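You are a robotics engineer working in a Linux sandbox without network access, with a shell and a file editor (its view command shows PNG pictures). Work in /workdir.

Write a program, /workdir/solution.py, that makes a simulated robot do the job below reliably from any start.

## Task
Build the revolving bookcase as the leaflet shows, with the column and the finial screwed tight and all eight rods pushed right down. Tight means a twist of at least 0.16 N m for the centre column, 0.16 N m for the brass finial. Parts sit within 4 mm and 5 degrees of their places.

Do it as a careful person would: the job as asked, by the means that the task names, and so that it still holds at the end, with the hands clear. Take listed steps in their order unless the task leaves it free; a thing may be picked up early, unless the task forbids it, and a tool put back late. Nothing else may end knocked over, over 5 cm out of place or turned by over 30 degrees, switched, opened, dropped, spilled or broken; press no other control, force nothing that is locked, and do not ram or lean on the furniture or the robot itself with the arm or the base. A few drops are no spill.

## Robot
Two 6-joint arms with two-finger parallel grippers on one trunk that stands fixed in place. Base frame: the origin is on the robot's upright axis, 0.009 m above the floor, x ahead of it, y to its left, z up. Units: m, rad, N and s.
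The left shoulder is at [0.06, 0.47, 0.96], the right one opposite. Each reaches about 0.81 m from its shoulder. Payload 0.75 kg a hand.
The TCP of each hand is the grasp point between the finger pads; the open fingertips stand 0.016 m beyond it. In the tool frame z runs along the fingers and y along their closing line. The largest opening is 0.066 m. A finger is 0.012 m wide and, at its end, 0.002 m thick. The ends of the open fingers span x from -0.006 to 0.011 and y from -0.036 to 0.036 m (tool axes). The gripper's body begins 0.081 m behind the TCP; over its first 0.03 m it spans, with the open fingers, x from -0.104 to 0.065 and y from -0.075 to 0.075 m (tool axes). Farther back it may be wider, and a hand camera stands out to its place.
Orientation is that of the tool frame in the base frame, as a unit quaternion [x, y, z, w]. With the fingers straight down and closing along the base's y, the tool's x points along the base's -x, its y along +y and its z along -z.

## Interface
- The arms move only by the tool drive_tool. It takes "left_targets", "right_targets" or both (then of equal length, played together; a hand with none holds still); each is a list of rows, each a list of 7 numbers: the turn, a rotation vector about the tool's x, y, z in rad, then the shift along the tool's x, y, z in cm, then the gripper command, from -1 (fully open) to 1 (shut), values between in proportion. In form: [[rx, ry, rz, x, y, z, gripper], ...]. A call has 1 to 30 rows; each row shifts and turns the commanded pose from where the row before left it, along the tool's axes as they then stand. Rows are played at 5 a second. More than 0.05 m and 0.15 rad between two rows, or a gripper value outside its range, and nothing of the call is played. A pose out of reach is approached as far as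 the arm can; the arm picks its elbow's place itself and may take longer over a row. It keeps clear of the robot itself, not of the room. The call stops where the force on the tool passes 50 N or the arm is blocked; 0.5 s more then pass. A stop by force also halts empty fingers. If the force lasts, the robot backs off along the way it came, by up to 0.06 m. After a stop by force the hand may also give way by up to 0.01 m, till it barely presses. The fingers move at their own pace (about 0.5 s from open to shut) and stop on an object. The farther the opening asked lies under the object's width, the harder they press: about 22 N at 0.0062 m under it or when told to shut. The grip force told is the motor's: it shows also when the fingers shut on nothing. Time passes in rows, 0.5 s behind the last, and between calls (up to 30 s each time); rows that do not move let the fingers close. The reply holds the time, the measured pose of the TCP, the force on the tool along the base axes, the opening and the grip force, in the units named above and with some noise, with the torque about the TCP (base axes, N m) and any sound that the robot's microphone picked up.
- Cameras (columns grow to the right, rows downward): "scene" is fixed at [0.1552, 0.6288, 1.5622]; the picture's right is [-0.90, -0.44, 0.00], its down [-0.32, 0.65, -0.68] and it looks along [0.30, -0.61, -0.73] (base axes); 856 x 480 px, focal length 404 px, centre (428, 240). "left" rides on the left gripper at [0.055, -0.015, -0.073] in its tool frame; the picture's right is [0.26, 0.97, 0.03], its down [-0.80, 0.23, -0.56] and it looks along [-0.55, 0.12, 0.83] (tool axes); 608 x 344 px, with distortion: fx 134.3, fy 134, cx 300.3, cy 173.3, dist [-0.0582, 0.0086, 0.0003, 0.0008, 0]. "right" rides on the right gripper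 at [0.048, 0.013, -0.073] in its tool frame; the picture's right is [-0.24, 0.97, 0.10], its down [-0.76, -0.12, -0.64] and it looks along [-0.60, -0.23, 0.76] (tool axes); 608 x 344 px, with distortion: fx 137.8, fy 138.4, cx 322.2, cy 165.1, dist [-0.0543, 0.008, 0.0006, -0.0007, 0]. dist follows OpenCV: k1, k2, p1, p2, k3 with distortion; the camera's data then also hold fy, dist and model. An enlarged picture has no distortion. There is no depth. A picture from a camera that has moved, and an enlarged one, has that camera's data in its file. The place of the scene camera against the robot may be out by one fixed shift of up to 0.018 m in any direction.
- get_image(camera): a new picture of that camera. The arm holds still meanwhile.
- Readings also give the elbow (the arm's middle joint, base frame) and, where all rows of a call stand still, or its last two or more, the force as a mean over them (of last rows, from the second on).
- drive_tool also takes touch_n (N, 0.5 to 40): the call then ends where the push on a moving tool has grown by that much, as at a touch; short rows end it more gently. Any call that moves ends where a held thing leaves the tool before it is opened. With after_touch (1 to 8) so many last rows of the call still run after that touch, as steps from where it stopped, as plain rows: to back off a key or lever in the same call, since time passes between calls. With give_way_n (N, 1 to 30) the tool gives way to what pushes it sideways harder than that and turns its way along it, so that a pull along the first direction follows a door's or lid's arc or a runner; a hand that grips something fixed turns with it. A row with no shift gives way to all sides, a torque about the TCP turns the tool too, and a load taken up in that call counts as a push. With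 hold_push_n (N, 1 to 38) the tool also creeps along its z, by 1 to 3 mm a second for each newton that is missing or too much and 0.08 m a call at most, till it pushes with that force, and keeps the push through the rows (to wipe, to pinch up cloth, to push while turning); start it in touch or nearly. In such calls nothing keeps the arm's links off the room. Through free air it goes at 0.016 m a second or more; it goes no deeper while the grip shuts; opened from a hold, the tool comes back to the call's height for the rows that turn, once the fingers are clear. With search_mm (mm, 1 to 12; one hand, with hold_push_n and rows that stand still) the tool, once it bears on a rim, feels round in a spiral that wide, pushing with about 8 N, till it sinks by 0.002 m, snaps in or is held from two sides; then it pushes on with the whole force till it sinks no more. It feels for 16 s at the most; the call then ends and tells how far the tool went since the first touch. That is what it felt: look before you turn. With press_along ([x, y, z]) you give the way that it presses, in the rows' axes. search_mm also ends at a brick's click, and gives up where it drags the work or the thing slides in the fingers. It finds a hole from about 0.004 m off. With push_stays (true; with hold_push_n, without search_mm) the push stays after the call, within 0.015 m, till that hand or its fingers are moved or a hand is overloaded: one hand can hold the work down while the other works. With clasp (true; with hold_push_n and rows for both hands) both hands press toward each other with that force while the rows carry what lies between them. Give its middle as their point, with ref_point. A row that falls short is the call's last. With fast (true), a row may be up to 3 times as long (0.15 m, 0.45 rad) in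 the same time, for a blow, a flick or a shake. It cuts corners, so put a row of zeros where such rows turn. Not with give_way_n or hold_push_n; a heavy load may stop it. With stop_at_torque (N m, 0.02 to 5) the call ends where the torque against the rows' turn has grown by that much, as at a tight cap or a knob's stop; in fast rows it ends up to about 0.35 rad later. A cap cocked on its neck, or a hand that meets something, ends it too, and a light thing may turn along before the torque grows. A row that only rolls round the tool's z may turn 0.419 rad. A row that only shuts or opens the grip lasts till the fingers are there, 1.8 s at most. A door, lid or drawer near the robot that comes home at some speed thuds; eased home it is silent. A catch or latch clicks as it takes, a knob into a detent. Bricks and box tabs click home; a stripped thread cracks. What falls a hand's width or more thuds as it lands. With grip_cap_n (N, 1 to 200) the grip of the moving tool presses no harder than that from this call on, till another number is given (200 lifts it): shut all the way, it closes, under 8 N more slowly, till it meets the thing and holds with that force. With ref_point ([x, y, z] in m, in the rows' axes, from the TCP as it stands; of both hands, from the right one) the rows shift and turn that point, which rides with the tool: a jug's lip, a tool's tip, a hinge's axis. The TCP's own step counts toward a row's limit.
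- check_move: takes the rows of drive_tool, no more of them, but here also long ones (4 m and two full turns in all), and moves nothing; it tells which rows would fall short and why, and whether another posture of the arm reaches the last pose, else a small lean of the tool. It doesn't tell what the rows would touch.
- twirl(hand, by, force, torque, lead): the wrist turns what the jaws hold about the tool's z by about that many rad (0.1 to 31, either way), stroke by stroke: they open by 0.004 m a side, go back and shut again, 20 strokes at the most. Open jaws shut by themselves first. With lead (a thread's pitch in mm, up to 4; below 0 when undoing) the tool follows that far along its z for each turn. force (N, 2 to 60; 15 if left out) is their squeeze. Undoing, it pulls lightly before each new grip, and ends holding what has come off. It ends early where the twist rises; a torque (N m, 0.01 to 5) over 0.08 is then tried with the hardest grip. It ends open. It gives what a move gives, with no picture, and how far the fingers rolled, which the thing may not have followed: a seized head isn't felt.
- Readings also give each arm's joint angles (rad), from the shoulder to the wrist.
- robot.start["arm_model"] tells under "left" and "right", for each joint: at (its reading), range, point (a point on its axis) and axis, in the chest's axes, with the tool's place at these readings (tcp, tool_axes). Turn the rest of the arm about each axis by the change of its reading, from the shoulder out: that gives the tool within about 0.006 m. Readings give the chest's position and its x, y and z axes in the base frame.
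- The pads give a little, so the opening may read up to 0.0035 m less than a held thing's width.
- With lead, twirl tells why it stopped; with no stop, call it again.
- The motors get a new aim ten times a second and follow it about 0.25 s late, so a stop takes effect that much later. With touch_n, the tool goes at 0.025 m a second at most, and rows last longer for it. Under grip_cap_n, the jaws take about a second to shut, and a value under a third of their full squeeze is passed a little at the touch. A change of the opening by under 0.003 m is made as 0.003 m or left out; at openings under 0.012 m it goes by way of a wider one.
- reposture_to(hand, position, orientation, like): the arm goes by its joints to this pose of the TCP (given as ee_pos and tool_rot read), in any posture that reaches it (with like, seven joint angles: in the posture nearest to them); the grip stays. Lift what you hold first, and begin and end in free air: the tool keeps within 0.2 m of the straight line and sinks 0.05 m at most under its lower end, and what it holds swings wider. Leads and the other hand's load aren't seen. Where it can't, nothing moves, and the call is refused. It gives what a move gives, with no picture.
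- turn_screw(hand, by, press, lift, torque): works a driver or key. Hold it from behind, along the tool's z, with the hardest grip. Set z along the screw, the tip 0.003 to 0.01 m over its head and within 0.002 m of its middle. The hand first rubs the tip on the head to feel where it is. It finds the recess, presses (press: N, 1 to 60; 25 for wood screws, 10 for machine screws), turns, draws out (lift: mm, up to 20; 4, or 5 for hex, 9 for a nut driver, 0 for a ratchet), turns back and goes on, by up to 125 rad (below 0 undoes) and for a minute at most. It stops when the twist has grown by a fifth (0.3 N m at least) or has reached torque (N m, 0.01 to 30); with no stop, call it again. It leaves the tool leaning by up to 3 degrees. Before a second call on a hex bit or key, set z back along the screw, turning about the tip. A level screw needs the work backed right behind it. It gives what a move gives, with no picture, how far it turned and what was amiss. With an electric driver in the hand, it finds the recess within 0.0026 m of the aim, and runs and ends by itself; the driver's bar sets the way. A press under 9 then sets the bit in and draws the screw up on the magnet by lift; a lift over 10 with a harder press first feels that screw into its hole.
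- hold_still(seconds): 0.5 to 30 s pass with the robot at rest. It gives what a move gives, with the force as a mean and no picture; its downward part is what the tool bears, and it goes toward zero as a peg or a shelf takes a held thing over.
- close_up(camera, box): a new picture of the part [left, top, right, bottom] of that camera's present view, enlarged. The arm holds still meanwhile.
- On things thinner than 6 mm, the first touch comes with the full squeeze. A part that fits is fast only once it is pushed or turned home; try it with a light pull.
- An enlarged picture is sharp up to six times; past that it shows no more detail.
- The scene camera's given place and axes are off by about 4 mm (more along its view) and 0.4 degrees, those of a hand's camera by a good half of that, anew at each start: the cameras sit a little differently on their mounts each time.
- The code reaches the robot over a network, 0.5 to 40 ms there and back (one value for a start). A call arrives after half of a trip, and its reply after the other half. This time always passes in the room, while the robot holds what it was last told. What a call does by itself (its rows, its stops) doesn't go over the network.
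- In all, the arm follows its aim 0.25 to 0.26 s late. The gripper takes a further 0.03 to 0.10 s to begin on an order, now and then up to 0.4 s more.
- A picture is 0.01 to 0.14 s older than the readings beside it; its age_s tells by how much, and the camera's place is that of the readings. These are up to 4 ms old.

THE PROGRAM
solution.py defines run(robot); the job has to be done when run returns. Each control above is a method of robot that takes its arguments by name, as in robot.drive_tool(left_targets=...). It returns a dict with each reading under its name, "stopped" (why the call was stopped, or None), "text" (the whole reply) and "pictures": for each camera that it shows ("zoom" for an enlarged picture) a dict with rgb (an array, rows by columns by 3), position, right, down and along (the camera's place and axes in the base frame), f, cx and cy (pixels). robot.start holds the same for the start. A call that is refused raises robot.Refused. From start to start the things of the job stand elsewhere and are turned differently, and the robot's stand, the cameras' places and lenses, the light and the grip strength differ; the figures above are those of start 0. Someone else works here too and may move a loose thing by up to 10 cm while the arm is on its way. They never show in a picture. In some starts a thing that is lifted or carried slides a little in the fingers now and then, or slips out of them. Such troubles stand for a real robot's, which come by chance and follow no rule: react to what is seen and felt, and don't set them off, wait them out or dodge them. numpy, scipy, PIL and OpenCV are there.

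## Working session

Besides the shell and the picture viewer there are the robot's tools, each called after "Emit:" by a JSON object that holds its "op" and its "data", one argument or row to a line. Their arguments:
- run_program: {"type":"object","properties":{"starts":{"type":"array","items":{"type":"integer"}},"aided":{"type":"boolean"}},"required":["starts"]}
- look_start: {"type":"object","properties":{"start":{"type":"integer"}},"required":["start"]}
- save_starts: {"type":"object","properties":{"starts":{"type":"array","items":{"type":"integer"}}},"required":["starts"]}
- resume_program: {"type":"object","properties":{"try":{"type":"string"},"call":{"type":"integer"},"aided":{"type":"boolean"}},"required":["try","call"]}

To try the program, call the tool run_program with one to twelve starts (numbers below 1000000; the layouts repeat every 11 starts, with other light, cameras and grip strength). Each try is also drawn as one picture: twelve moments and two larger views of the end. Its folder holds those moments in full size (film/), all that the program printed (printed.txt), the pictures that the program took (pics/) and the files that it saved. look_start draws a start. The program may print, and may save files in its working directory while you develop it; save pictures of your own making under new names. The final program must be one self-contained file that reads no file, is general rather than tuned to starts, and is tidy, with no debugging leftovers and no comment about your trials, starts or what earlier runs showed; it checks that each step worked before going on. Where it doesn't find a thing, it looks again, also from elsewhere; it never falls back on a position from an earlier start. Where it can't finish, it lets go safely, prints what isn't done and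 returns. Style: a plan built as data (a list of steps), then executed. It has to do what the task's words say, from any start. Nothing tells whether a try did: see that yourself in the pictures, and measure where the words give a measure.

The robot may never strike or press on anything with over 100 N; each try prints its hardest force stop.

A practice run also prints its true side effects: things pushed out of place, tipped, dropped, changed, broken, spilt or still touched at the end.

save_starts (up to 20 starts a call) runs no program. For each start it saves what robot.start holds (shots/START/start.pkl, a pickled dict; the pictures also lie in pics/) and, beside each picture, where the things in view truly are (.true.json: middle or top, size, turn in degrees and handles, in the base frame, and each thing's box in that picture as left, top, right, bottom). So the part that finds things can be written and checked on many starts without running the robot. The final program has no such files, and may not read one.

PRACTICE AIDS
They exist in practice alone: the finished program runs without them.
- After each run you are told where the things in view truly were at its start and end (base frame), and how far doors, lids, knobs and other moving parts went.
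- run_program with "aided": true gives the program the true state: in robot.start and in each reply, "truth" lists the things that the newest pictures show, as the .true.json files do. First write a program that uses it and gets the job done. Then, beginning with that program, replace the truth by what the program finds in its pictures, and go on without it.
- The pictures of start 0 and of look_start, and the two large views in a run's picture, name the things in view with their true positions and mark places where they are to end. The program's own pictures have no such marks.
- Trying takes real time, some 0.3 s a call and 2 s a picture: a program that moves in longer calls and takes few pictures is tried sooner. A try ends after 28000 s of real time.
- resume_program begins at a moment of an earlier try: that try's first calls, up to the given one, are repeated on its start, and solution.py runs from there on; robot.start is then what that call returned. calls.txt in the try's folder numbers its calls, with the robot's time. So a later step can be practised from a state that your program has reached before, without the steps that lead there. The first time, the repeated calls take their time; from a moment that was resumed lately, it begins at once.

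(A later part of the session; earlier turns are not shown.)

```bash
cd /workdir && sed -n 251,480p src/h_hands.py
```

```text
    def shortfall(self, arm, goal):
        """Eases off after a descent, and tells how far over its goal the part in the hand came to a stop."""
        lowest = arm.joints
        arm.ease()
        self.sight(arm)
        return (arm.linkage.forward(lowest) @ arm.load.offset)[2, 3] - goal.place[2]

    def lower(self, arm, goal, depth, slack=2.5 * MM):
        """Feeds the part in the hand down to the goal node. Where it catches, it is lifted a little and aimed anew."""
        part, height = arm.load, depth
        for attempt in range(12):
            nudge = 0.5 * MM * np.sqrt(max(attempt - 1, 0)) * heading(2.4 * attempt)
            arm.settle(tool_for(part, goal.frame, nudge + (height + 6 * MM) * EZ), 2 * MM, part)
            self.sight(arm, goal.parent)
            arm.trim(part, goal.place + nudge + height * EZ, 6 * MM)
            if min(height, depth) < 11 * MM:
                arm.sink(tool_for(part, goal.frame, -2 * MM * EZ), 5.0, swinging=True)
            elif arm.sink(tool_for(part, goal.frame, (height - 2.5 * MM) * EZ), 6.0, swinging=True):
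                arm.sink(tool_for(part, goal.frame, nudge - 2 * MM * EZ))
            height = self.shortfall(arm, goal)
            if height < slack:
                return
        raise Setback(f"the {part.kind} does not go down")

    def plunge(self, arm, goal, depth):
        """Runs a rod that is through the top board down into the shelf. The board holds its neck, so the wrist aims its tip."""
        rod = arm.load
        for attempt in range(14):
            mouth = arm.linkage.solve(tool_for(rod, goal.frame, depth * EZ))
            arm.settle(arm.linkage.forward(mouth + SHOULDER * 5 * MM / arm.levers[2, 1]), 1.5 * MM, rod)
            self.sight(arm, goal.parent)
            way = arm.linkage.jacobian(arm.joints, rod.place)[:3, 1]
            if away(rod.place + way * (goal.place[2] + depth - rod.place[2]) / way[2], goal.place) < (2 + 0.1 * attempt) * MM:
                arm.sink(tool_for(rod, goal.frame, -2 * MM * EZ), 5.0, swinging=True)
                if self.shortfall(arm, goal) < 4 * MM:
                    return
        raise Setback("the rod does not find its hole in the shelf")

    def release(self, move, goal, rise):
        """Lets go of a part that has been lowered to its goal, once the hand no longer holds it askew."""
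        arm, part = move.arm, move.arm.load
        self.square(arm, move.handle, tool_for(part, goal.frame))
        self.scene.put(part, goal.parent, goal.frame, SEATED)
        self.let_go(arm, move.handle, rise)
        self.review(arm)

    def square(self, arm, handle, tool):
        """Shifts the pads, at their present height, to where the given tool pose has them."""
        pads = Node(pose(pad(handle)), arm.tool)
        arm.trim(pads, pads.place + level(apply(tool, pad(handle)) - pads.place), tolerance=0.7 * MM)

    def regoal(self, arm, goals, rise):
        """The move that takes the part in the hand, as it is now held, to the nearest goal within reach; else None."""
        tools = tool_for(arm.load, goals)
        cost = self.effort(arm, tools, rise) + 5 * np.linalg.norm(tools - arm.tool.frame, axis=(1, 2))
        return self.origin[1]._replace(choice=cost.argmin()) if np.isfinite(cost).any() else None

    def put_back(self):
        """Returns the part in the hand to where it was taken from."""
        home, move = self.origin
        if home.parent is self.scene.table:
            self.set_down(move, home.frame)
        else:
            self.bring(move.arm, home, 32 * MM)
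            self.lower(move.arm, home, 32 * MM, 10 * MM)
            self.release(move, home, 50 * MM)

    def put_down(self):
        """Lowers the part in the hand onto whatever is below it, and lets go."""
        move = self.origin[1]
        move.arm.sink(shifted(move.arm.tool.frame, (self.scene.height - move.arm.tool.place[2]) * EZ), 5.0)
        self.let_go(move.arm, move.handle, 50 * MM)

    def disengage(self, arm):
        """After a setback: draws the hand up, and opens it unless it still carries a part."""
        part = arm.load
        arm.ease()
        if part and arm.width < max(self.origin[1].handle.width - 12, 2.5) * MM:
            home, arm.load = self.origin[0], None
            self.scene.put(part, home.parent, home.frame, spread([2, 2, 0.5], [1, 1, 2]))
        if not arm.load:
            arm.jaws(max(arm.opening, min(arm.width + 22 * MM, WIDEST)))
        arm.glide(self.pilot.above(arm, 15 * MM if arm.load else 50 * MM))

    def review(self, arm):
        """Looks how far the bookcase slid, and its boards turned, under the hand."""
        scene = self.scene
        self.belief.loosen(scene.the("foot"), 0.1 * SLID)
        for part in self.boards or [scene.the("foot")]:
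            self.belief.loosen(part, spread(0, [0, 0, 1.5]))
            views = [scene.view(camera, part.corners(), 30 * MM) for camera in (scene.camera, scene.other(arm).camera)]
            if max(scene.observe(view, part, self.leeway(part)) or 0 for view in views) < TRUSTED:
                self.reacquire(part, views)

    def reacquire(self, board, views):
        """Finds a board of the bookcase that has turned or slid a long way."""
        start, slid = board.offset, self.leeway(self.scene.the("foot"))
        self.belief.loosen(board, spread(0, [0, 0, 5]))
        for angle in sorted(np.arange(-40, 41, 10) * DEG, key=abs):
            board.offset = start @ upright(np.zeros(3), angle)
            if any((self.scene.observe(view, board, slid) or 0) >= TRUSTED for view in views):
                return
        board.offset = start

    def wind(self, arm, force=0.0):
        """Turns the gripped part clockwise, as far as the wrist goes; tells whether it got tight on the way."""
        stiff = False
        while arm.joints[5] < STROKE - 0.1:
            arm.press(force, min(0.4 if stiff else 0.77, STROKE - arm.joints[5]))
            if stiff and arm.torque[2] > TIGHT:
                return True
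            stiff = arm.torque[2] > TIGHT
        return False

    def start_thread(self, arm, goal):
        """Sets the part in the hand on its thread and gives it a first turn, until it withstands a light pull."""
        part = arm.load
        goal.offset = goal.offset @ upright(np.zeros(3), arm.linkage.solve(tool_for(part, goal.frame))[5] + STROKE)
        for _ in range(4):
            self.bring(arm, goal, 5 * MM)
            self.lower(arm, goal, 5 * MM, 2 * MM)
            self.wind(arm, 5.0)
            height = arm.tool.place[2]
            arm.press(-6.0)
            if arm.tool.place[2] < height + 3 * MM:
                return
            arm.glide(self.pilot.above(arm, 15 * MM))
        raise Setback(f"the {part.kind} does not catch the thread")

    def tighten(self, part, move):
        """Screws a part down, stroke by stroke, with the open fingers already around it."""
        arm, handle = move.arm, move.handle
        for _ in range(11):
            arm.follow(np.linspace(arm.joints, np.r_[arm.joints[:5], -STROKE], 4)[1:])
            self.belief.loosen(part, spread([0, 0, 0.5], 0))
            self.review(arm)
            self.confirm(part, self.scene.other(arm).camera, arm.camera)
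            spot, axes = part.at(handle.spots[0]), swing(arm.tool.axis, -EZ) @ arm.tool.frame[:3, :3]
            arm.settle(pose(spot - axes @ pad(handle) + 2 * MM * EZ, axes), 2.5 * MM)
            self.pinch(part, arm, handle, spot)
            tight = self.wind(arm)
            part.offset = shifted(part.offset, -PITCH * (arm.joints[5] + STROKE) / (2 * np.pi) * EZ)
            self.let_go(arm, handle, headroom(part, handle) if tight else 5 * MM)
            if tight:
                return
        raise Setback(f"the {part.kind} does not get tight")

    def revolve(self, parts, angle):
        """Turns the bookcase on its foot by one of the given parts."""
        hub, stages = pose(self.scene.the("foot").place), 1 + int(abs(angle) / (31 * DEG))
        arc = hub @ pose(axes=rotations(2, np.linspace(0, angle, 15 * stages + 1))) @ inverse(hub)
        choices = []
        for part, arm in itertools.product(parts, self.scene.arms):
            outward = unit(level(part.place - hub[:3, 3])) @ part.frame[:3, :3]
            handle, holds, cost = self.grips(arm, part, lambda axes: 3 * (axes[:, :, 1] @ outward) ** 2 + 300 * axes[:, 2, 1] ** 2)
            cost = cost + self.effort(arm, arc[::5, None] @ part.frame @ holds, 50 * MM).max(0)
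            choices += [(Move(cost[k], arm, handle, holds[k], 0), part) for k in np.flatnonzero(np.isfinite(cost))]
        if not choices:
            raise Setback("nothing by which to turn the bookcase is within reach")
        move, part = min(choices, key=lambda choice: choice[0].cost)
        self.seize(part, move)
        for stage in np.split(move.arm.linkage.solve(arc[1:] @ move.arm.tool.frame), stages):
            move.arm.follow(stage, 0.3)
            self.spin(angle / stages)
        self.review(move.arm)
        self.square(move.arm, move.handle, part.frame @ move.hold)
        self.let_go(move.arm, move.handle, 40 * MM)
        self.review(move.arm)

    def flank(self, part):
        """The best way to come at a partition's outer end from the side."""
        handle, holds, liking = holds_on(part, part.frame, handle=OUTER_END)
        moves = []
        for arm in self.scene.arms:
            cost = liking
            for tools in part.frame @ holds @ pose(np.outer([0, -60 * MM], EZ))[:, None]:
                cost = self.crowded(arm, tools, cost + self.effort(arm, tools, 0), 0, part, handle)
            moves.append(Move(cost.min(), arm, handle, holds[cost.argmin()], 0))
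        return min(moves, key=lambda move: move.cost)

    def right(self, part):
        """Stands a leaning partition up, by shutting the fingers where its outer end belongs."""
        cost, arm, handle, hold, _ = self.flank(part)
        if not np.isfinite(cost):
            raise Setback("the leaning partition is out of reach")
        self.employ(arm)
        arm.opening = handle.opening * MM
        self.pilot.travel(arm, part.frame @ hold @ pose(-60 * MM * EZ))
        self.confirm(part.parent, arm.camera)
        for back in (22 * MM, 0):
            arm.settle(part.frame @ hold @ pose(-back * EZ), 1.5 * MM)
        self.pinch(part, arm, handle, apply(part.frame @ hold, pad(handle)))
        self.let_go(arm, handle, 60 * MM)
        self.review(arm)

    @property
    def boards(self):
        """The boards that are on the bookcase's axis."""
        return [board for board in map(self.scene.the, ("shelf", "top")) if board.parent in self.scene.parts]

    def spin(self, angle):
        for board in self.boards:
            board.offset = board.offset @ upright(np.zeros(3), angle)

    def present(self, levers, angles, planner):
        """Revolves the bookcase, by one of the levers, to the angle at which the planner finds the best move."""
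        def cost_after(angle):
            self.spin(angle)
            move = planner()
            self.spin(-angle)
            return min(move.cost if move else 99, 99) + 0.3 * abs(angle) + 0.15 * bool(angle)

        best = min(angles, key=cost_after)
        count = int(np.ceil(abs(best) / (91 * DEG)))
        for _ in range(count):
            self.revolve(levers, best / count)

    def set_down(self, move, goal):
        """Stands the part in the hand on the table, and lets go once the table bears it."""
        arm, part = move.arm, move.arm.load
        self.pilot.travel(arm, tool_for(part, goal, 35 * MM * EZ))
        self.sight(arm)
        arm.settle(tool_for(part, goal, 8 * MM * EZ), 3 * MM, part)
        if arm.sink(tool_for(part, goal, -6 * MM * EZ), 5.0):
            raise Setback(f"nothing bears the {part.kind} here")
        self.scene.rest(part, pose(part.place, goal[:3, :3]), spread([2, 2, 0.1], [0, 0, 2]))
        self.let_go(arm, move.handle, headroom(part, move.handle))
        self.confirm(part, arm.camera)
```

```bash
cd /workdir && cat src/g_plan.py src/e_arm.py
```

```text
# ---------------------------------------------------------------- getting around things

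def awkwardness(joints):
    """A cost for rows of joints: infinite out of range, high near the limits."""
    room = np.nan_to_num(np.minimum(joints - JOINT_RANGE[0], JOINT_RANGE[1] - joints), nan=-1)
    joints = np.nan_to_num(joints)
    cost = (ramp(room, np.array([0.3, 0.15, 0.45, 0.6, 0.4, 0.15]) + [0, 0, 0, 0, -0.2, 0.3], 0) ** 2).sum(-1)
    return np.where((room < 0).any(-1), np.inf, cost + 0.15 * joints[..., 3] ** 2 + 0.04 * joints[..., 5] ** 2)


def skin_of(part, frame):
    """Points all over a part that stands at a frame."""
    return apply(frame, np.concatenate([shape.skin() for shape in part.shapes]) * part.size * MM)


class Pilot:
    """Finds free poses and paths for the arms."""

    def __init__(self, scene):
        self.scene, self.random = scene, np.random.default_rng(1)

    def gaps(self, points, radii, bodies):
        """The least gap, up to 0.1 m, between each row of spheres and the bodies."""
        out = np.full(points.shape[:2], 0.1)
        radii = np.broadcast_to(radii, out.shape)
        for body in bodies:
            middle, radius = body.ball()
            near = ((points - middle) ** 2).sum(-1) < (radius + radii + 0.06) ** 2
            if near.any():
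                out[near] = np.minimum(out[near], body.distance(points[near]) - radii[near])
        return out.min(1)

    def room(self, points, radii, *without):
        """The least gap between each row of spheres and the table, the platform and the parts."""
        others = [part for part in self.scene.parts if part not in without] + [self.scene.plinth]
        return np.minimum(self.gaps(points, radii, others), (points[..., 2] - radii).min(1) - self.scene.height)

    def clearance(self, arm, joints, opening):
        """The least gap between the arm, with what it holds, and anything else, for each row of joints."""
        points, radii = arm.balls(joints, opening)
        if arm.load:
            tool, cargo = arm.linkage.forward(joints), skin_of(arm.load, arm.load.offset)
            points = np.concatenate([points, np.einsum("nij,mj->nmi", tool[:, :3, :3], cargo) + tool[:, None, :3, 3]], 1)
            radii = np.r_[radii, np.zeros(len(cargo))]
        other = self.scene.other(arm)
        tips = (np.linalg.norm(points - apply(other.tool.frame, -0.03 * EZ), axis=-1) - radii).min(1) - 0.065
        return np.min([tips, self.gaps(points, radii, other.bodies()[2:]), self.room(points, radii, arm.load)], axis=0)

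    def elbow_room(self, arm, joints, opening, part, *without):
        """The least gap for an arm whose fingers are around a part and may come close to its neighbours."""
        points, radii = arm.balls(joints, opening)
        fingers = np.arange(len(radii)) < 2 * len(FINGER_BALLS)
        return np.minimum(self.gaps(points[:, ~fingers], radii[~fingers], [part]), self.room(points, radii - 6 * MM * fingers, part, *without))

    def path(self, arm, goal, detours):
        """Joints along a path round the shoulder. Each detour is a share of the way, a height, a pull inward and a lean."""
        start, last = arm.tool.frame, arm.linkage.solve(goal)
        first, final = ((bearing(f[:3, 3] - arm.shoulder), norm((f[:3, 3] - arm.shoulder)[:2]), f[2, 3]) for f in (start, goal))
        rough = (last - arm.joints) @ [1, 0, 0, 0, 0, -1]
        twist = rough + wrap(twist_of(goal[:3, :3] @ start[:3, :3].T) - rough)
        tipping = turn_of(turn(-twist * EZ) @ goal[:3, :3] @ start[:3, :3].T)
        knots = np.array([(first[0] + share * (final[0] - first[0]), first[1] + share * (final[1] - first[1]) - pull, height, share, lean)
                          for share, height, pull, lean in [(0, first[2], 0, 0), *detours, (1, final[2], 0, 0)]])
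        weights = [max(first[1], final[1]), 1, 1, 0.25 * np.hypot(twist, norm(tipping)), 0.25]
        rows = np.concatenate([np.linspace(a, b, int(np.ceil(norm((b - a) * weights) / 0.018)) + 1)[1:]
                               for a, b in zip(knots, knots[1:])] + [knots[-1:]])
        angle, radius, height, share, lean = rows.T
        outward = rotations(2, angle)
        axes = outward @ rotations(1, -lean) @ rotations(2, share * twist - angle) @ Rotation.from_rotvec(np.outer(share, tipping)).as_matrix()
        return arm.linkage.solve(pose(level(arm.shoulder) + radius[:, None] * outward[..., 0] + np.outer(height, EZ), axes @ start[:3, :3]))

    def travel(self, arm, goal, margin=25 * MM):
        """Takes the tool, and what it holds, to a pose by a free path."""
        opening = max(arm.width, arm.opening)
        ends = np.array([arm.joints, arm.linkage.solve(goal)])
        if not np.isfinite(ends).all():
            raise Setback("a pose is out of reach")
        tight = self.clearance(arm, ends, opening)
        low, high = np.minimum(JOINT_RANGE[0], ends.min(0) - 0.01), np.maximum(JOINT_RANGE[1], ends.max(0) + 0.01)
        best, least = None, np.inf
        for path in self.routes(arm, goal):
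            if ((path > low) & (path < high)).all() and np.abs(np.diff(np.r_[ends[:1], path], axis=0)).max() < 0.25:
                hand = arm.balls(np.r_[ends, path], opening)[0]
                away = np.linalg.norm(hand[2:, None] - hand[:2], axis=-1).mean(-1)
                wanted = np.minimum((tight - 2 * MM + 0.2 * away).min(1), margin)
                short = (wanted - self.clearance(arm, path, opening)).max()
                if short < least:
                    best, least = path, short
                if short <= 0:
                    break
        if least > 0.6 * margin:
            raise Setback("no free path")
        arm.follow(best, 0.9, 40 * MM)

    def routes(self, arm, goal):
        """Paths to a pose, the plainest first. Boards are kept level."""
        heights, ends = (arm.tool.place[2], goal[2, 3]), np.array([arm.joints, arm.linkage.solve(goal)])
        most_lean = 0 if arm.load and arm.load.kind in ("shelf", "top") else 0.6
        yield self.path(arm, goal, [])
        for rise, pull in itertools.product(np.arange(0, 0.21, 0.04), (0, 0.06, 0.12)):
            yield self.path(arm, goal, [(share, max(heights) + rise, pull, 0) for share in (0, 1)])
        for count in range(500):
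            shares = np.sort(np.clip(self.random.uniform([-0.2, 0, 0.7], [0.3, 1, 1.2]), 0, 1))
            rise, pull, lean = self.random.random((3, 1)) * self.random.uniform(0.2, 1, (3, 3)) * [[0.35], [0.3], [most_lean]]
            yield self.path(arm, goal, list(zip(shares, np.interp(shares, (0, 1), heights) + rise, pull - 0.04, lean)))
            if most_lean and (count > 150 or not arm.load):
                knots = ends[[0, 0, 1, 1]]
                knots[1:3] += self.random.random() * self.random.uniform([-0.3, -0.9, -0.5, -0.3, -0.5, -0.3], [0.3, 0, 0.7, 0.3, 0.5, 0.3], (2, 6))
                yield np.concatenate([np.linspace(a, b, 2 + int(norm((b - a) * [30, 30, 25, 12, 12, 8])))[1:] for a, b in zip(knots, knots[1:])])

    def above(self, arm, rise):
        """The tool's pose raised by so much; also drawn back, where empty fingers reach in from the side or the reach calls for it."""
        tool = arm.tool.frame
        ways = [(0.7, 0, 1)] * bool(tool[2, 2] > -0.7 and not arm.load) + [*itertools.product((1, 0.7, 0.4), (0, 8 * MM), (0, 0.7)), (0, 0, 0)]
        goals = shifted(tool, np.array(ways) @ [rise * EZ, unit(level(arm.shoulder - tool[:3, 3])), -rise * level(tool[:3, 2])])
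        return goals[np.argmax(np.r_[np.isfinite(awkwardness(arm.linkage.solve(goals[:-1]))), True])]

    def park(self, arm):
        """Draws the arm in over the robot's platform, where it hides least from the scene camera."""
        scene = self.scene
        spots = np.array([[x, y, scene.height] for x in (0.24, 0.34, 0.5) for y in np.arange(-0.55, 0.5, 0.05)])
        angles = -arm.side * np.array([85, 100, 115, 130]) * DEG
        goals = pose(arm.shoulder + 0.24 * rotations(2, angles)[..., 0] + 0.06 * EZ, attitude(angles))
        self.travel(arm, goals[np.argmin(self.hiding(arm, arm.linkage.solve(goals), spots) + 0.03 * np.abs(angles))])

    def hiding(self, arm, joints, spots):
        """The share of the spots that each row of joints hides from the scene camera."""
        points, radii = arm.balls(joints, WIDEST)
        eye = self.scene.camera.place
        along = (points - eye) @ unit(spots - eye).T
        return (((points - eye) ** 2).sum(-1)[..., None] - along ** 2 < (radii[:, None] + 0.01) ** 2).any(1).mean(1)

    def gaze_poses(self, arm, point, distances, leans, rolls=(-0.6, 0.6)):
        """Random tool poses from which the hand's camera sees a point past the fingers, and their joints."""
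        towards = bearing(point - arm.shoulder) + self.random.uniform(-1.1, 1.1, 1500)
        distance, lean, roll = (self.random.uniform(*span, 1500) for span in (distances, leans, rolls))
        axes = attitude(towards, lean, roll)
        goals = pose(point - distance[:, None] * (axes @ arm.gaze) - axes @ arm.mount[:3, 3], axes)
        joints = arm.linkage.solve(goals)
        usable = np.isfinite(awkwardness(joints)) & (np.linalg.norm(goals[:, :2, 3] - arm.shoulder[:2], axis=1) > 0.2)
        return goals[usable], joints[usable]

    def face(self, arm, points, goals, joints, cost, without=(), margin=35 * MM):
        """Goes to the cheapest of the poses that is free and shows the points."""
        screens = [part for part in self.scene.parts if part not in without]
        screens += [self.scene.plinth] + [body for other in self.scene.arms if other is not arm for body in other.bodies()]
        eyes = (goals @ arm.mount)[:, :3, 3]
        blind = [cast_rays(point, unit(eyes - point), screens)[0] < np.linalg.norm(eyes - point, axis=1) for point in points]
        order = np.argsort(cost + awkwardness(joints) + 3 * np.mean(blind, axis=0))[:150]
        for index in order[self.clearance(arm, joints[order], WIDEST) > margin][:3]:
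            try:
                arm.opening = WIDEST
                return self.travel(arm, goals[index], max(25 * MM, 0.7 * margin))
            except Setback as setback:
                if "path" not in str(setback):
                    raise
        raise Setback("no place to look from")

    def inspect(self, arm, part, distances=(0.18, 0.3), leans=(0.1, 0.9), rolls=(-0.6, 0.6), margin=35 * MM):
        goals, joints = self.gaze_poses(arm, part.ball()[0], distances, leans, rolls)
        self.face(arm, part.corners()[::3], goals, joints, self.random.random(len(goals)), [part], margin)

    def watch(self, arm, points, without=()):
        """Stands back on the arm's own side, with the points in sight of both its camera and the scene camera."""
        middle = points.mean(0)
        goals, joints = self.gaze_poses(arm, middle, (0.32, 0.56), (0.6, 1.45))
        aside = arm.side * (goals[:, 1, 3] - middle[1])
        around = np.concatenate([points + 0.06 * heading(angle) for angle in (0, 2, 4)])
        cost = 2 * self.hiding(arm, joints, around) + 4 * ramp(aside, 0.3, 0.2) + away(goals[:, :3, 3], middle) + 2 * goals[:, 2, 3]
        self.face(arm, points, goals, joints, cost, without, 50 * MM)


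# ---------------------------------------------------------------- cameras and arms

PLAY = np.array([2.7, 19, 6, 2, 4, 3.5]) * 1e-3
STIFFNESS = np.array([200.0, 300, 230, 80, 100, 20])
STRAIN = np.array([2.8, 8.5, 6.0])
SHOULDER, ROLL = np.eye(6)[[1, 5]]
WIDEST = 66 * MM
TREMOR = spread(0.2, 0.05)
FINGER_BALLS = MM * np.array([(3, 2, 11, 5.5), (2, 6, 0, 8), (1, 10, -14, 12), (-8, 13, -31, 12), (8, 13, -31, 12),
                              (-15, 16, -50, 13), (16, 16, -50, 13), (0, 16, -66, 16)])
HAND_BALLS = MM * np.array([(0, y, -91, 22) for y in (-57, -28, 0, 28, 57)]
                           + [(-88, 0, -117, 32), (-40, 0, -112, 28), (0, 0, -125, 33), (0, 0, -165, 42), (0, 0, -200, 40)])


class Setback(Exception):
    """Something went wrong that another try may mend."""


def picture_frame(picture):
    return pose(picture["position"], squared_up([picture["right"], picture["down"], picture["along"]]))


class Camera(Node):
    def __init__(self, name, picture, offset, parent=None):
        super().__init__(offset, parent)
        self.name, self.gains = name, colour_cast(picture["rgb"])
        self.f, self.centre = float(picture["f"]), np.array([picture["cx"], picture["cy"]], float)
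        self.size, self.barrel = np.array(picture["rgb"].shape[1::-1]), picture.get("dist", (0, 0))[:2]

    def pixels(self, points):
        local = apply(inverse(self.frame), points)
        flat = local[:, :2] / np.maximum(local[:, 2:], np.linalg.norm(local[:, :2], axis=1, keepdims=True) / 3)
        square = (flat ** 2).sum(1, keepdims=True)
        return self.centre + self.f * flat * (1 + self.barrel[0] * square + self.barrel[1] * square ** 2)

    def box(self, points, margin):
        """The part of the picture that holds the points with a margin in metres, or None."""
        padded = (np.asarray(points)[:, None] + margin * np.r_[np.eye(3), -np.eye(3)]).reshape(-1, 3)
        pixels = self.pixels(padded).clip(np.maximum(self.centre - 1.3 * self.f, 0), np.minimum(self.centre + 1.3 * self.f, self.size))
        if np.ptp(pixels, axis=0).min() < 2:
            return None
        half = np.maximum(np.ptp(pixels, axis=0), self.size / 6) / 2
        middle = np.clip((pixels.min(0) + pixels.max(0)) / 2, half, self.size - half)
        return [int(round(v)) for v in (*(middle - half), *(middle + half))]


class Arm:
    """Drives one arm. Its joints are soft and trail their aim, so every aim leads by the play and the sag."""

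    def __init__(self, robot, name, belief):
        self.robot, self.name, self.belief = robot, name, belief
        self.side = 1 if name == "left" else -1
        self.shoulder = np.array([0.06, 0.47 * self.side, 0.96])
        self.nominal = Linkage(self.shoulder)
        self.linkage = belief.add(Linkage(self.shoulder), np.r_[0.015, 0.012, 0.012, 0.04, 0.035, 0.05, spread(5, [0.3, 0.3, 0])])
        self.tool = belief.add(Node(np.eye(4), self.linkage), TREMOR)
        picture = robot.start["pictures"][name]
        read = pose(robot.start[name + "_ee_pos"], Rotation.from_quat(robot.start[name + "_tool_rot"]).as_matrix())
        self.mount = inverse(read) @ picture_frame(picture)
        self.camera = belief.add(Camera(name, picture, self.mount, self.tool), spread(2.5, 0.3))
        self.gaze = self.mount[:3, :3] @ unit([0, -min(0.55, 95 / self.camera.f), 1])
        self.read(robot.start)
        self.aim, self.opening, self.load = self.joints, WIDEST, None

    @property
    def joints(self):
        return self.linkage.joints

    def read(self, reply):
        axes = Rotation.from_quat(reply[self.name + "_tool_rot"]).as_matrix()
        self.read_pose(pose(reply[self.name + "_ee_pos"], axes))
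        self.width = float(reply[self.name + "_gripper_width"])
        self.force = np.array(reply.get(self.name + "_mean force", reply[self.name + "_ft_force"]), float)
        self.torque = np.array(reply[self.name + "_wrist_torque"], float)
        self.tool.offset = np.eye(4)
        self.belief.reset(self.tool, TREMOR)

    def read_pose(self, frame):
        joints = self.nominal.solve(frame)
        if np.isfinite(joints).all():
            self.linkage.read(joints)

    def balls(self, joints, opening):
        """Middles and radii of spheres that cover the arm, fingers first, for rows of joints."""
        elbow, _, tool = self.linkage.chain(joints)
        one = FINGER_BALLS + [0, opening / 2, 0, 0]
        hand = np.vstack([one, one * [1, -1, 1, 1], HAND_BALLS, np.r_[self.mount[:3, 3] - 6 * MM * EZ, 15 * MM]])
        middles = np.einsum("nij,mj->nmi", tool[:, :3, :3], hand[:, :3]) + tool[:, None, :3, 3]
        wrist, share = tool[:, :3, 3] - HAND_LENGTH * tool[:, :3, 2], np.arange(6)[:, None] / 6
        links = [elbow[:, None] + share * (end - elbow)[:, None] for end in (wrist, self.shoulder)]
        return np.concatenate([middles] + links, 1), np.r_[hand[:, 3], np.full(12, 0.042)]

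    def bodies(self):
        """The arm as shapes that hide things from a camera; the hand comes first."""
        tool, elbow = self.tool.frame, self.linkage.chain(self.joints)[0]
        wrist = apply(tool, -HAND_LENGTH * EZ)
        return [Body("finger", tool @ pose(EY * self.width / 2)), Body("thumb", tool @ pose(-EY * self.width / 2)), Body("palm", tool),
                Body("link", pose(wrist, swing(EZ, unit(elbow - wrist)))), Body("link", pose(self.shoulder - 0.3 * EZ)),
                Body("link", pose(self.shoulder, swing(EZ, unit(elbow - self.shoulder))))]

    @property
    def levers(self):
        """How the tool shifts for each joint's turn."""
        return self.linkage.jacobian(self.joints, self.tool.place)[:3]

    @property
    def push(self):
        """The force with which the tool bears down, as the shoulder feels it."""
        return self.levers[:, 1] @ self.force / self.levers[2, 1]

    def follow(self, path, trust=0.6, stride=6 * MM):
        """Passes through rows of joints. Where they come to rest tells, as far as trusted, where the aim really lies."""
        if not np.isfinite(path).all():
            raise Setback("a pose is out of reach")
        firm = np.maximum(1 - 3e-3 / PLAY, 0)
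        lead = np.clip((self.aim - self.joints) / PLAY, -firm, firm)
        start, before, aims = self.joints, self.joints, []
        for joints in path:
            moving = np.abs(joints - before) > 0.5e-3
            lead, before = np.where(moving, np.sign(joints - before), lead), np.where(moving, joints, before)
            aims += [start + lead * PLAY] * (not aims) + [joints + lead * PLAY]
        self.send(aims + aims[-1:] * 2, stride)
        slack = np.where((self.joints - start) * lead > 1.5e-3, lead, np.clip((self.aim - self.joints) / PLAY, -1, 1))
        self.aim = self.aim + trust * (self.joints + slack * PLAY - self.aim)

    def send(self, aims, stride=6 * MM, sway=0.145):
        rows, frame = [], self.nominal.forward(self.aim)
        for aim in aims:
            self.aim = np.clip(aim, JOINT_RANGE[0] - [0.1, 0.1, 0.14, 0.1, 0.1, 0.06], JOINT_RANGE[1] + 0.04)
            step = gap(self.nominal.forward(self.aim), frame)
            count = 1 + int(max(norm(step[:3]) / stride, norm(step[3:]) / sway))
            for _ in range(count):
                shift, spin = (step / count).reshape(2, 3) @ frame[:3, :3]
                rows.append([float(v) for v in (*spin, *(100 * shift), np.clip(1 - 2 * self.opening / WIDEST, -1, 1))])
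                frame = nudged(frame, step / count)
        for first in range(0, len(rows), 30):
            try:
                reply = self.robot.drive_tool(**{self.name + "_targets": rows[first:first + 30]})
                self.read(reply)
            except self.robot.Refused as refusal:
                reply = {"stopped": str(refusal) or "the move was refused"}
            if reply["stopped"]:
                self.aim = self.joints
                raise Setback(reply["stopped"])

    def glide(self, goal, pace=5 * MM, free=True):
        """Moves the tool along a straight line."""
        start = self.tool.frame
        step = gap(goal, start)
        count = 1 + int(max(norm(step[:3]), 0.15 * norm(step[3:])) / pace)
        self.follow(self.linkage.solve(np.array([nudged(start, step * k / count) for k in range(1, count + 1)])), 0.6 * free)

    def miss(self, goal, point=None):
        """How far a point that rides with the tool is from where the goal would have it."""
        point = self.tool.place if point is None else point
        return apply(goal @ inverse(self.tool.frame), point) - point

    def yields(self):
        """Gives way, and tells so, if the joints bear more than friction and a carried part explain."""
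        torques = np.r_[self.force, self.torque] @ self.linkage.jacobian(self.joints, self.tool.place)
        strained = (np.abs(torques[:3]) > STRAIN).any()
        if strained:
            self.ease()
        return strained

    def settle(self, goal, tolerance=2 * MM, rider=None):
        """Glides to a pose in free air and corrects until the tool, or a node that rides on it, is there."""
        for attempt in range(6):
            self.glide(goal)
            if self.yields():
                raise Setback("the hand met something")
            if norm(self.miss(goal, rider and rider.place) * [1, 1, 0.5]) < tolerance * (1 + 0.15 * attempt):
                return

    def trim(self, rider, target, drop=0.0, tolerance=0.35 * MM):
        """Leaves the wrist still and lines a rider up so that the shoulder alone drops it onto the target."""
        for attempt in range(14):
            levers = self.linkage.jacobian(self.joints, rider.place)[:3, :3]
            turns = np.linalg.solve(levers, target + drop * levers[:, 1] / levers[2, 1] - rider.place)
            errors = np.abs(turns) * np.linalg.norm(levers - np.outer(levers[:, 1], levers[2] / levers[2, 1]), axis=0)
            wanted = errors > tolerance * (1 + 0.08 * attempt)
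            rise = rider.place[2] + wanted[2] * turns[2] * levers[2, 2] - target[2] - drop
            wanted[1], turns[1] = abs(rise) > 1.5 * MM + 0.2 * drop, -rise / levers[2, 1]
            if not wanted.any() or self.yields():
                return
            self.follow([self.joints + np.r_[turns * wanted, 0, 0, 0]])

    def sink(self, goal, force=8.0, swinging=False):
        """Goes down to a pose in short stages, or by the shoulder alone to its height; tells whether nothing stopped it."""
        calm, height = self.push, self.tool.place[2]
        while self.tool.place[2] > goal[2, 3] + 0.5 * MM:
            give = self.levers[2, 1] ** 2 / STIFFNESS[1]
            if self.push > calm + force or self.tool.place[2] - height > 12 * MM + 1.5 * force * give:
                return False
            height -= np.clip(self.tool.place[2] - goal[2, 3], 3 * give, (5 if swinging else 8) * give)
            if swinging:
                self.follow([self.joints + SHOULDER * (height - self.tool.place[2]) / self.levers[2, 1]], 0, 2 * MM)
            else:
                self.glide(shifted(goal, (height - goal[2, 3]) * EZ), 3 * MM, free=False)
        return True

    def press(self, force, roll=0.0):
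        """Bears straight down, or pulls up, on something fixed, and then rolls the hand."""
        torques = -force * self.levers[2] * [0, 1, 1, 0, 0, 0]
        aim = self.joints + np.sign(torques) * PLAY + torques / STIFFNESS
        self.send([aim] + [aim + roll * ROLL] * 2, 3 * MM, 0.06)

    def ease(self):
        """Takes all strain off the joints."""
        self.send([self.joints] * 2)

    def jaws(self, opening):
        self.opening = opening
        self.send([self.aim] * 4)
```

```bash
cd /workdir && cat src/a_geom.py src/b_shapes.py src/b_tree.py
```

```text
"""Builds the revolving bookcase with two soft arms, guided by fitting part models to pictures."""
import contextlib
import copy
import itertools
from collections import namedtuple

import cv2
import numpy as np
from scipy.spatial import ConvexHull
from scipy.spatial.transform import Rotation

MM = 0.001
DEG = np.pi / 180
EX, EY, EZ = np.eye(3)


# ---------------------------------------------------------------- geometry

def norm(v):
    return float(np.linalg.norm(v))


def unit(v):
    v = np.asarray(v, float)
    return v / np.maximum(np.linalg.norm(v, axis=-1, keepdims=True), 1e-12)


def turn(vector):
    return cv2.Rodrigues(np.asarray(vector, float))[0]


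def turn_of(matrix):
    return Rotation.from_matrix(matrix).as_rotvec()


def pose(place=(0, 0, 0), axes=np.eye(3)):
    out = np.zeros(np.broadcast_shapes(np.shape(place)[:-1], np.shape(axes)[:-2]) + (4, 4))
    out[..., :3, :3], out[..., :3, 3], out[..., 3, 3] = axes, place, 1
    return out


def upright(place, yaw=0.0):
    return pose(place, turn(EZ * yaw))


def inverse(frame):
    return pose(-frame[:3, :3].T @ frame[:3, 3], frame[:3, :3].T)


def apply(frame, points):
    return np.asarray(points, float) @ frame[:3, :3].T + frame[:3, 3]


def shifted(frame, shift):
    return pose(frame[..., :3, 3] + shift, frame[..., :3, :3])


def nudged(frame, step):
    """The frame shifted by step[:3] and turned about its own origin by step[3:], in world axes."""
    return pose(frame[:3, 3] + step[:3], turn(step[3:]) @ frame[:3, :3])


def gap(goal, frame):
    """The step that nudges the frame onto the goal."""
    return np.r_[goal[:3, 3] - frame[:3, 3], turn_of(goal[:3, :3] @ frame[:3, :3].T)]


def bearing(v):
    return float(np.arctan2(v[1], v[0]))


def heading(angle):
    return np.array([np.cos(angle), np.sin(angle), 0.0])


def wrap(angle, period=2 * np.pi):
    return (angle + period / 2) % period - period / 2


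def level(v):
    return np.array([v[0], v[1], 0.0])


def away(points, place):
    return np.linalg.norm((points - place)[..., :2], axis=-1)


def tilt(frame):
    return float(np.arccos(np.clip(frame[2, 2], -1, 1)))


def swing(a, b):
    """The smallest rotation that takes the direction a to b."""
    axis = np.cross(a, b)
    return turn(unit(axis) * np.arctan2(norm(axis), np.dot(a, b)))


def twist_of(matrix):
    """The part of a rotation that turns about the vertical."""
    return float(np.arctan2(matrix[1, 0] - matrix[0, 1], matrix[0, 0] + matrix[1, 1]))


def squared_up(columns):
    u, _, v = np.linalg.svd(np.array(columns, float).T)
    return u @ v


# ---------------------------------------------------------------- shapes (in mm, at nominal size)

RED, OAK, PINE, BRASS, POLISHED, IRON, STEEL, GLARE, HOLLOW, HAND = range(10)
WOODS = RED, OAK, PINE
OUTLINE, OVERLAP, CREASE, RIM = range(4)


def edge_rows(points, tangents, outward, kind, material):
    """Edge samples as rows: point, tangent, outward direction, kind of edge, material."""
    rows = np.empty((len(points), 11))
    rows[:, :3], rows[:, 3:6], rows[:, 6:9], rows[:, 9], rows[:, 10] = points, tangents, outward, kind, material
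    return rows


def line_rows(a, b, outward, kind, material, spacing):
    count = int(np.clip(round(norm(b - a) / spacing), 0, 160))
    share = (np.arange(count) + 0.5) / max(count, 1)
    return edge_rows(a + share[:, None] * (b - a), unit(b - a), outward, kind, material)


def outside(excess):
    """Signed distance from a box, given by how much a point exceeds it along each axis."""
    return np.linalg.norm(np.maximum(excess, 0), axis=-1) + np.minimum(excess.max(-1), 0)


class Block:
    """A box with bevelled edges."""

    def __init__(self, low, high, material, bevel=1.0):
        self.low, self.high = np.array(low, float), np.array(high, float)
        self.material, self.bevel = material, bevel

    def corners(self):
        return np.array([np.where([i & 1, i & 2, i & 4], self.high, self.low) for i in range(8)])

    def skin(self):
        ticks = [np.linspace(a, b, 2 + int((b - a) / 24)) for a, b in zip(self.low, self.high)]
        return np.stack(np.meshgrid(*ticks), -1).reshape(-1, 3)

    def distance(self, points):
        return outside(np.maximum(self.low - points, points - self.high))

    def edges(self, eye, spacing):
        middle, half = (self.low + self.high) / 2, (self.high - self.low) / 2 - self.bevel
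        rows = []
        for k in range(3):
            along, first, second = np.roll(np.eye(3), -k, axis=0)
            for a, b in ((first, second), (first, -second), (-first, second), (-first, -second)):
                core = middle + (a + b) * half
                faces = [face for face in (a, b) if (eye - core) @ face > self.bevel]
                if faces:
                    outward = unit(np.cross(along, eye - core))
                    outward *= np.sign(outward @ (a + b)) or 1
                    kind, bulge = (OUTLINE, outward) if len(faces) == 1 else (CREASE, unit(a + b))
                    grazing = unit(eye - core) @ min(faces, key=lambda face: face @ outward) < 0.2
                    ends = core + self.bevel * bulge + np.outer([-1, 1], along * half)
                    rows.append(line_rows(*ends, outward, kind, GLARE if grazing else self.material, spacing))
        return rows

    def hit(self, eye, rays):
        rays = np.where(np.abs(rays) < 1e-12, 1e-12, rays)
        a, b = (self.low - eye) / rays, (self.high - eye) / rays
        near, far = np.minimum(a, b).max(1), np.maximum(a, b).min(1)
        return np.where((near < far) & (near > 0), near, np.inf), np.full(len(rays), self.material)


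class Turned:
    """A solid of revolution about z; the profile lists radius, height and the material from there on."""

    def __init__(self, *profile):
        self.r, self.z, self.material = np.array(profile, float).T
        self.normal = unit(np.c_[np.diff(self.z), -np.diff(self.r)])

    def corners(self):
        ring = np.array([heading(a) for a in np.arange(8) * np.pi / 4])
        return np.concatenate([r * ring + z * EZ for r, z in zip(self.r, self.z)])

    def skin(self):
        heights = np.linspace(self.z.min(), self.z.max(), 2 + int(np.ptp(self.z) / 15))[1:-1]
        return np.concatenate([self.corners(), heights[:, None] * EZ])

    def distance(self, points):
        flat = np.c_[np.hypot(points[:, 0], points[:, 1]), points[:, 2]][:, None]
        start, run = np.c_[self.r, self.z][:-1], np.c_[np.diff(self.r), np.diff(self.z)]
        share = np.clip(((flat - start) * run).sum(-1) / (run * run).sum(-1), 0, 1)
        nearest = np.linalg.norm(flat - start - share[..., None] * run, axis=-1).min(1)
        solid = self.material != HOLLOW
        return np.where(flat[:, 0, 0] < np.interp(points[:, 2], self.z[solid], self.r[solid], 0, 0), -nearest, nearest)

    def edges(self, eye, spacing):
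        away, facing = max(norm(eye[:2]), 1e-6), bearing(eye)
        rows = []
        for i, (out, up) in enumerate(self.normal):
            if out > 0.05 and self.material[i] != HOLLOW:
                limit = (self.r[i] - up / out * (eye[2] - self.z[i])) / away
                for side in (1, -1) if abs(limit) < 1 else ():
                    radial = heading(facing + side * np.arccos(limit))
                    a, b = (self.r[j] * radial + self.z[j] * EZ for j in (i, i + 1))
                    rows.append(line_rows(a, b, out * radial + up * EZ, OUTLINE, self.material[i], spacing))
            if i and self.r[i] > 0 and self.normal[i - 1, 0] * up - self.normal[i - 1, 1] * out > 0:
                rows.append(self.ridge(i, eye, spacing))
        return rows

    def ridge(self, i, eye, spacing):
        count = int(np.clip(2 * np.pi * self.r[i] / spacing, 8, 240))
        angle = np.arange(count) * 2 * np.pi / count
        radial = np.c_[np.cos(angle), np.sin(angle), np.zeros(count)]
        points = self.r[i] * radial + self.z[i] * EZ
        before, after = (out * radial + up * EZ for out, up in self.normal[i - 1:i + 1])
        first, second = (((eye - points) * n).sum(1) > 0 for n in (before, after))
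        tangents = np.cross(EZ, radial)
        if self.material[i] == HOLLOW:
            return edge_rows(points, tangents, -radial, RIM, self.material[i - 1])[first]
        if self.material[i - 1] == HOLLOW:
            return edge_rows(points, tangents, -radial, RIM, self.material[i])[second]
        rows = edge_rows(points, tangents, before + after, np.where(first & second, CREASE, OUTLINE),
                         np.where(first, self.material[i - 1], self.material[i]))
        return rows[first | second if self.normal[i - 1] @ self.normal[i] < 0.5 else first ^ second]

    def hit(self, eye, rays):
        out, up = self.normal.T
        r0, r1, z0, z1 = self.r[:-1], self.r[1:], self.z[:-1], self.z[1:]
        rise = np.where(np.abs(rays[:, 2:]) < 1e-12, 1e-12, rays[:, 2:])
        aa, ab, bb = (rays[:, :2] ** 2).sum(1)[:, None], (rays[:, :2] @ eye[:2])[:, None], eye[:2] @ eye[:2]
        flat = np.abs(out) < 0.02
        slope = -up / np.where(flat, 1, out)
        base = r0 + slope * (eye[2] - z0)
        a, b, c = aa - (slope * rise) ** 2, ab - base * slope * rise, bb - base ** 2
        with np.errstate(invalid="ignore", divide="ignore"):
            reach = np.where(flat, (z0 - eye[2]) / rise, (-b - np.sign(out) * np.sqrt(b * b - a * c)) / a)
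            height, radius = eye[2] + reach * rise, np.sqrt(aa * reach ** 2 + 2 * ab * reach + bb)
            inside = np.where(flat, (radius - r0) * (radius - r1), (height - z0) * (height - z1)) <= 0
            reach = np.where(inside & (reach > 0), reach, np.inf)
        return reach.min(1), self.material[reach.argmin(1)]


class Recesses:
    """The dark mouths of a board's rod holes and grooves, repeated at each quarter turn."""

    def __init__(self, hole_height, hole_radius, groove_height=None):
        self.hole_height, self.hole_radius, self.groove_height = hole_height, hole_radius, groove_height

    def edges(self, eye, spacing):
        if eye[2] < self.hole_height + 0.3 * norm(eye[:2]):
            return []
        count = int(np.clip(12 * self.hole_radius / spacing, 6, 20))
        radial = np.array([heading(a) for a in np.arange(count) * 2 * np.pi / count])
        mouth = self.hole_height * EZ + self.hole_radius * radial
        rows = [edge_rows(hole + mouth, np.cross(EZ, radial), -radial, RIM, RED) for hole in ROD_HOLES]
        for groove in GROOVES if self.groove_height else ():
            for side in (1, -1):
                for a, b, inward in (([-59, 4.4, 0], [59, 4.4, 0], -EY), ([60.5, -3, 0], [60.5, 3, 0], -EX)):
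                    a, b = apply(groove, side * np.array([a, b])) + self.groove_height * EZ
                    rows.append(line_rows(a, b, groove[:3, :3] @ inward * side, RIM, RED, 1.5 * spacing))
        return rows


class Moved:
    """A shape away from the origin."""

    def __init__(self, shape, place):
        self.shape, self.place = shape, place

    def corners(self):
        return self.shape.corners() + self.place

    def distance(self, points):
        return self.shape.distance(points - self.place)

    def edges(self, eye, spacing):
        return [rows + np.r_[self.place, np.zeros(8)] for rows in self.shape.edges(eye - self.place, spacing)]

    def hit(self, eye, rays):
        return self.shape.hit(eye - self.place, rays)


class Hull:
    """A convex piece of the robot, which only hides things."""

    def __init__(self, points):
        self.points, self.planes = np.array(points, float), ConvexHull(points).equations

    def corners(self):
        return self.points

    def hit(self, eye, rays):
        slope = rays @ self.planes[:, :3].T
        reach = -(self.planes @ np.r_[eye, 1]) / np.where(np.abs(slope) < 1e-12, 1e-12, slope)
        near, far = np.where(slope < 0, reach, 0).max(1), np.where(slope < 0, np.inf, reach).min(1)
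        return np.where(near < far, near, np.inf), np.full(len(rays), HAND)


def finger(*sections):
    """A stretch of a finger from cross-sections: z, least x, greatest x, inner y, outer y."""
    return Hull([(x, y, z) for z, *span in sections for x in span[:2] for y in span[2:]])


QUARTERS = np.array([upright((0, 0, 0), k * np.pi / 2) for k in range(4)])
ROD_HOLES = np.array([apply(quarter, hole) for quarter in QUARTERS for hole in ([98.3, 57.1, 0], [98.3, 98.3, 0])])
GROOVES = QUARTERS @ pose([44.6, 25.7, 0])
RACK_SLOTS = [pose([x, y, 6]) for x in (-70, 70) for y in (-24, 24)]
STAND_HOLES = [pose([x, y, 6]) for x in (-75, -25, 25, 75) for y in (-23, 23)]

SHAPES = {
    "foot": [Turned((0, 0, IRON), (80.2, 0, IRON), (80.2, 9.8, IRON), (54.7, 15.3, IRON), (22, 20.5, IRON), (22, 26, IRON),
                    (6, 26, STEEL), (6, 75.7, STEEL), (3.8, 77, STEEL), (3.8, 87.5, STEEL), (2.8, 88.5, STEEL), (0, 88.5, STEEL))],
    "ring": [Turned((6.4, 0, BRASS), (20, 0, BRASS), (21, 1, BRASS), (21, 9, BRASS), (20, 10, BRASS),
                    (6.4, 10, HOLLOW), (6.4, 0, HOLLOW))],
    "shelf": [Block([-110, -110, 0], [110, 110, 16.5], RED, 0.6),
              Turned((19, 16.5, RED), (19, 39, RED), (18, 40, RED), (6.3, 40, HOLLOW), (6.3, 16.5, HOLLOW))],
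    "column": [Turned((3.9, 12, HOLLOW), (3.9, 0, RED), (17.8, 0, RED), (17.8, 15.1, RED), (13.7, 21.5, RED),
                      (15.6, 59.3, RED), (13.6, 98.3, RED), (17.7, 104.6, RED), (17.7, 130, RED), (5.8, 130, STEEL),
                      (5.8, 157, STEEL), (3.6, 158.5, STEEL), (3.6, 169, STEEL), (2.6, 170, STEEL), (0, 170, STEEL))],
    "partition": [Block([-60, -4, 0], [60, 4, 161], OAK, 0.6)],
    "top": [Block([-110, -110, 0], [110, 110, 10], RED, 0.6),
            Turned((18.7, 10, RED), (18.7, 27, RED), (17.7, 28, RED), (6.2, 28, HOLLOW), (6.2, 10, HOLLOW))],
    "rod": [Turned((0, 0, POLISHED), (1.2, 0, POLISHED), (2.9, 4, POLISHED), (2.9, 172.5, POLISHED), (7, 172.5, POLISHED),
                   (7, 185, POLISHED), (0, 189, POLISHED))],
    "finial": [Turned((0, 0, POLISHED), (14.5, 0, POLISHED), (14.5, 12.5, POLISHED), (13.5, 12.5, POLISHED),
                      (6, 18, POLISHED), (8.5, 23, POLISHED), (1.6, 31.5, POLISHED), (0, 31.5, POLISHED))],
    "rack": [Block([-140.2, -41.8, 0], [140.2, 41.8, 30.6], PINE)],
    "stand": [Block([-100.5, -42.7, 0], [100.5, 42.7, 37.7], PINE)],
    "plinth": [Block([-400, -600, 785], [175, 600, 835], HAND)],
    "link": [Block([-36, -36, -30], [36, 36, 335], HAND)],
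    "palm": [Block([-22, -76, -104], [22, 76, -71], HAND), Block([-116, -25, -140], [-30, 25, -95], HAND),
             Block([-36, -36, -200], [36, 36, -100], HAND)],
}
for side, name in ((1, "finger"), (-1, "thumb")):
    sections = np.array([(17, -3.5, 9.5, -0.7, 2), (-30, -20.5, 19.5, 4, 23), (-42, -25, 28, 5, 26),
                         (-56, -28, 29, 6.5, 26), (-75, -20, 20, 6.5, 26)]) * [1, 1, 1, side, side]
    SHAPES[name] = [finger(*sections[:2]), finger(*sections[1:])]
HOLDERS = {"rack": ("partition", RACK_SLOTS), "stand": ("rod", STAND_HOLES)}
MARKS = {"shelf": [Recesses(16.5, 4.4, 16.3)], "top": [Recesses(9.5, 3.3)]}
CORNERS = {kind: np.concatenate([shape.corners() for shape in shapes]) for kind, shapes in SHAPES.items()}


# ---------------------------------------------------------------- poses and the doubt about them

def twists(frame, point):
    """How a point shifts and turns, in world axes, per shift and turn of the frame along its own axes."""
    axes = frame[:3, :3]
    return np.block([[axes, np.cross(axes.T, point - frame[:3, 3]).T], [np.zeros((3, 3)), axes]])


def spread(shift, angle):
    """Standard deviations of a pose, from mm and degrees."""
    return np.r_[np.broadcast_to(shift, 3) * MM, np.broadcast_to(angle, 3) * DEG]


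class Node:
    """A frame that rides on a parent."""

    def __init__(self, offset, parent=None):
        self.offset, self.parent, self.slot = offset, parent, None

    @property
    def frame(self):
        return self.offset if self.parent is None else self.parent.frame @ self.offset

    @property
    def place(self):
        return self.frame[:3, 3].copy()

    @property
    def axis(self):
        return self.frame[:3, 2].copy()

    @property
    def yaw(self):
        return bearing(self.frame[:3, 0])

    def motions(self, point):
        return twists(self.frame, point)

    def correct(self, step):
        self.offset = self.offset @ pose(step[:3], turn(step[3:]))


class Body(Node):
    """A shape at a pose. Its play tells how far its pieces may be out of place."""

    play = 0.0

    def __init__(self, kind, frame=np.eye(4), size=1.0):
        super().__init__(frame)
        self.kind, self.size, self.shapes, self.outline = kind, size, SHAPES[kind], CORNERS[kind]

    def twin(self, frame, growth=0.0):
        other = copy.copy(self)
        other.offset, other.parent, other.slot, other.size = frame, None, None, self.size * (1 + growth)
        return other

    def filled(self, places):
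        """A twin of a holder, in one piece with the parts that stand at the given places in it."""
        other = self.twin(self.frame)
        other.shapes = self.shapes + [Moved(SHAPES[HOLDERS[self.kind][0]][0], place) for place in places]
        other.outline, other.play = np.concatenate([shape.corners() for shape in other.shapes]), 2 * MM
        return other

    def at(self, points):
        return apply(self.frame, np.asarray(points, float) * self.size * MM)

    def local(self, points):
        return apply(inverse(self.frame), points) / (self.size * MM)

    def corners(self):
        return self.at(self.outline)

    def ball(self):
        """Middle and radius of a sphere around the body."""
        low, high = self.outline.min(0), self.outline.max(0)
        return self.at((low + high) / 2), norm(high - low) / 2 * self.size * MM

    def distance(self, points):
        local = self.local(points)
        return np.min([shape.distance(local) for shape in self.shapes], axis=0) * self.size * MM

    def seat(self, frame):
        """The world pose of a frame that is given in the body's own mm."""
        return self.frame @ pose(frame[..., :3, 3] * self.size * MM, frame[..., :3, :3])


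class Belief:
    """One Kalman filter over the kit's size, the arms' and cameras' calibration and the poses of all parts."""

    def __init__(self):
        self.size, self.nodes = 1.0, []
        self.covariance = np.array([[0.04 ** 2]])

    def add(self, node, deviations):
        count = len(self.covariance)
        node.slot = slice(count, count + len(deviations))
        self.covariance = np.pad(self.covariance, (0, len(deviations)))
        self.nodes.append(node)
        self.reset(node, deviations)
        return node

    def reset(self, node, deviations):
        self.covariance[node.slot, :] = self.covariance[:, node.slot] = 0
        self.covariance[node.slot, node.slot] = np.diag(np.square(deviations))

    def jacobian(self, node, point):
        out = np.zeros((6, len(self.covariance)))
        while node is not None:
            if node.slot is not None:
                out[:, node.slot] = node.motions(point)
            node = node.parent
        return out

    def loosen(self, node, deviations, about=None):
        """Adds doubt along and about the axes of the given frame."""
        about = node.frame if about is None else about
        root = np.linalg.solve(node.motions(node.place), twists(about, node.place)) * deviations
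        self.covariance[node.slot, node.slot] += root @ root.T

    def put(self, node, parent, frame, deviations, about=None):
        """Starts afresh on a node's pose."""
        node.parent, node.offset = parent, inverse(parent.frame) @ frame
        if node.slot is None:
            self.add(node, np.zeros(6))
        self.reset(node, np.zeros(6))
        self.loosen(node, deviations, about)

    def attach(self, node, parent):
        """Lets a node ride on another parent, keeping all that is known of its pose."""
        frame, point = node.frame, node.place
        change = np.eye(len(self.covariance))
        change[node.slot] = np.linalg.solve(node.motions(point), self.jacobian(node, point) - self.jacobian(parent, point))
        self.covariance = change @ self.covariance @ change.T
        node.parent, node.offset = parent, inverse(parent.frame) @ frame

    def relation(self, node, other, point):
        """Jacobian and covariance of a node's shift at a point, its turn and its growth, against another node."""
        rows = np.vstack([self.jacobian(node, point) - self.jacobian(other, point), np.eye(1, len(self.covariance))])
        return rows, rows @ self.covariance @ rows.T

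    def doubt(self, node, other, point):
        return np.sqrt(np.abs(np.diag(self.relation(node, other, point)[1])[:6]))

    def sighting(self, body, camera):
        """As relation, with the error that any one picture of the body has."""
        rows, covariance = self.relation(body, camera, body.place)
        corners = body.corners()
        middle, length = corners.mean(0), np.ptp(corners, axis=0).max()
        error = 0.15 * MM + 0.2 * MM * norm(middle - camera.place)
        root = np.eye(7)
        root[:6, :6] = twists(pose(middle), body.place)
        root[:3, 6] = body.place - middle
        root = root * np.r_[[error] * 3, [2 * error / length] * 3, 2.5 * error / length]
        return rows, covariance + root @ root.T

    def absorb(self, fit):
        """Takes a fit into account."""
        body, camera = fit.body, fit.view.camera
        seen, done = inverse(fit.view.frame) @ fit.found.frame, 0
        for _ in range(3):
            rows, covariance = self.sighting(body, camera)
            error = np.r_[gap(camera.frame @ seen, body.frame), fit.found.size / body.size - 1]
            gain = self.covariance @ rows.T @ np.linalg.inv(np.eye(7) + fit.information @ covariance)
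            step = gain @ (fit.gradient + fit.information @ (error + (rows * done).sum(1)))
            self.correct(step - done)
            done = step
        self.covariance -= gain @ fit.information @ rows @ self.covariance
        self.covariance = (self.covariance + self.covariance.T) / 2
        fit.view.frame = camera.frame

    def correct(self, step):
        self.size *= 1 + step[0]
        for node in self.nodes:
            node.correct(step[node.slot])
            if isinstance(node, Body):
                node.size = self.size
```

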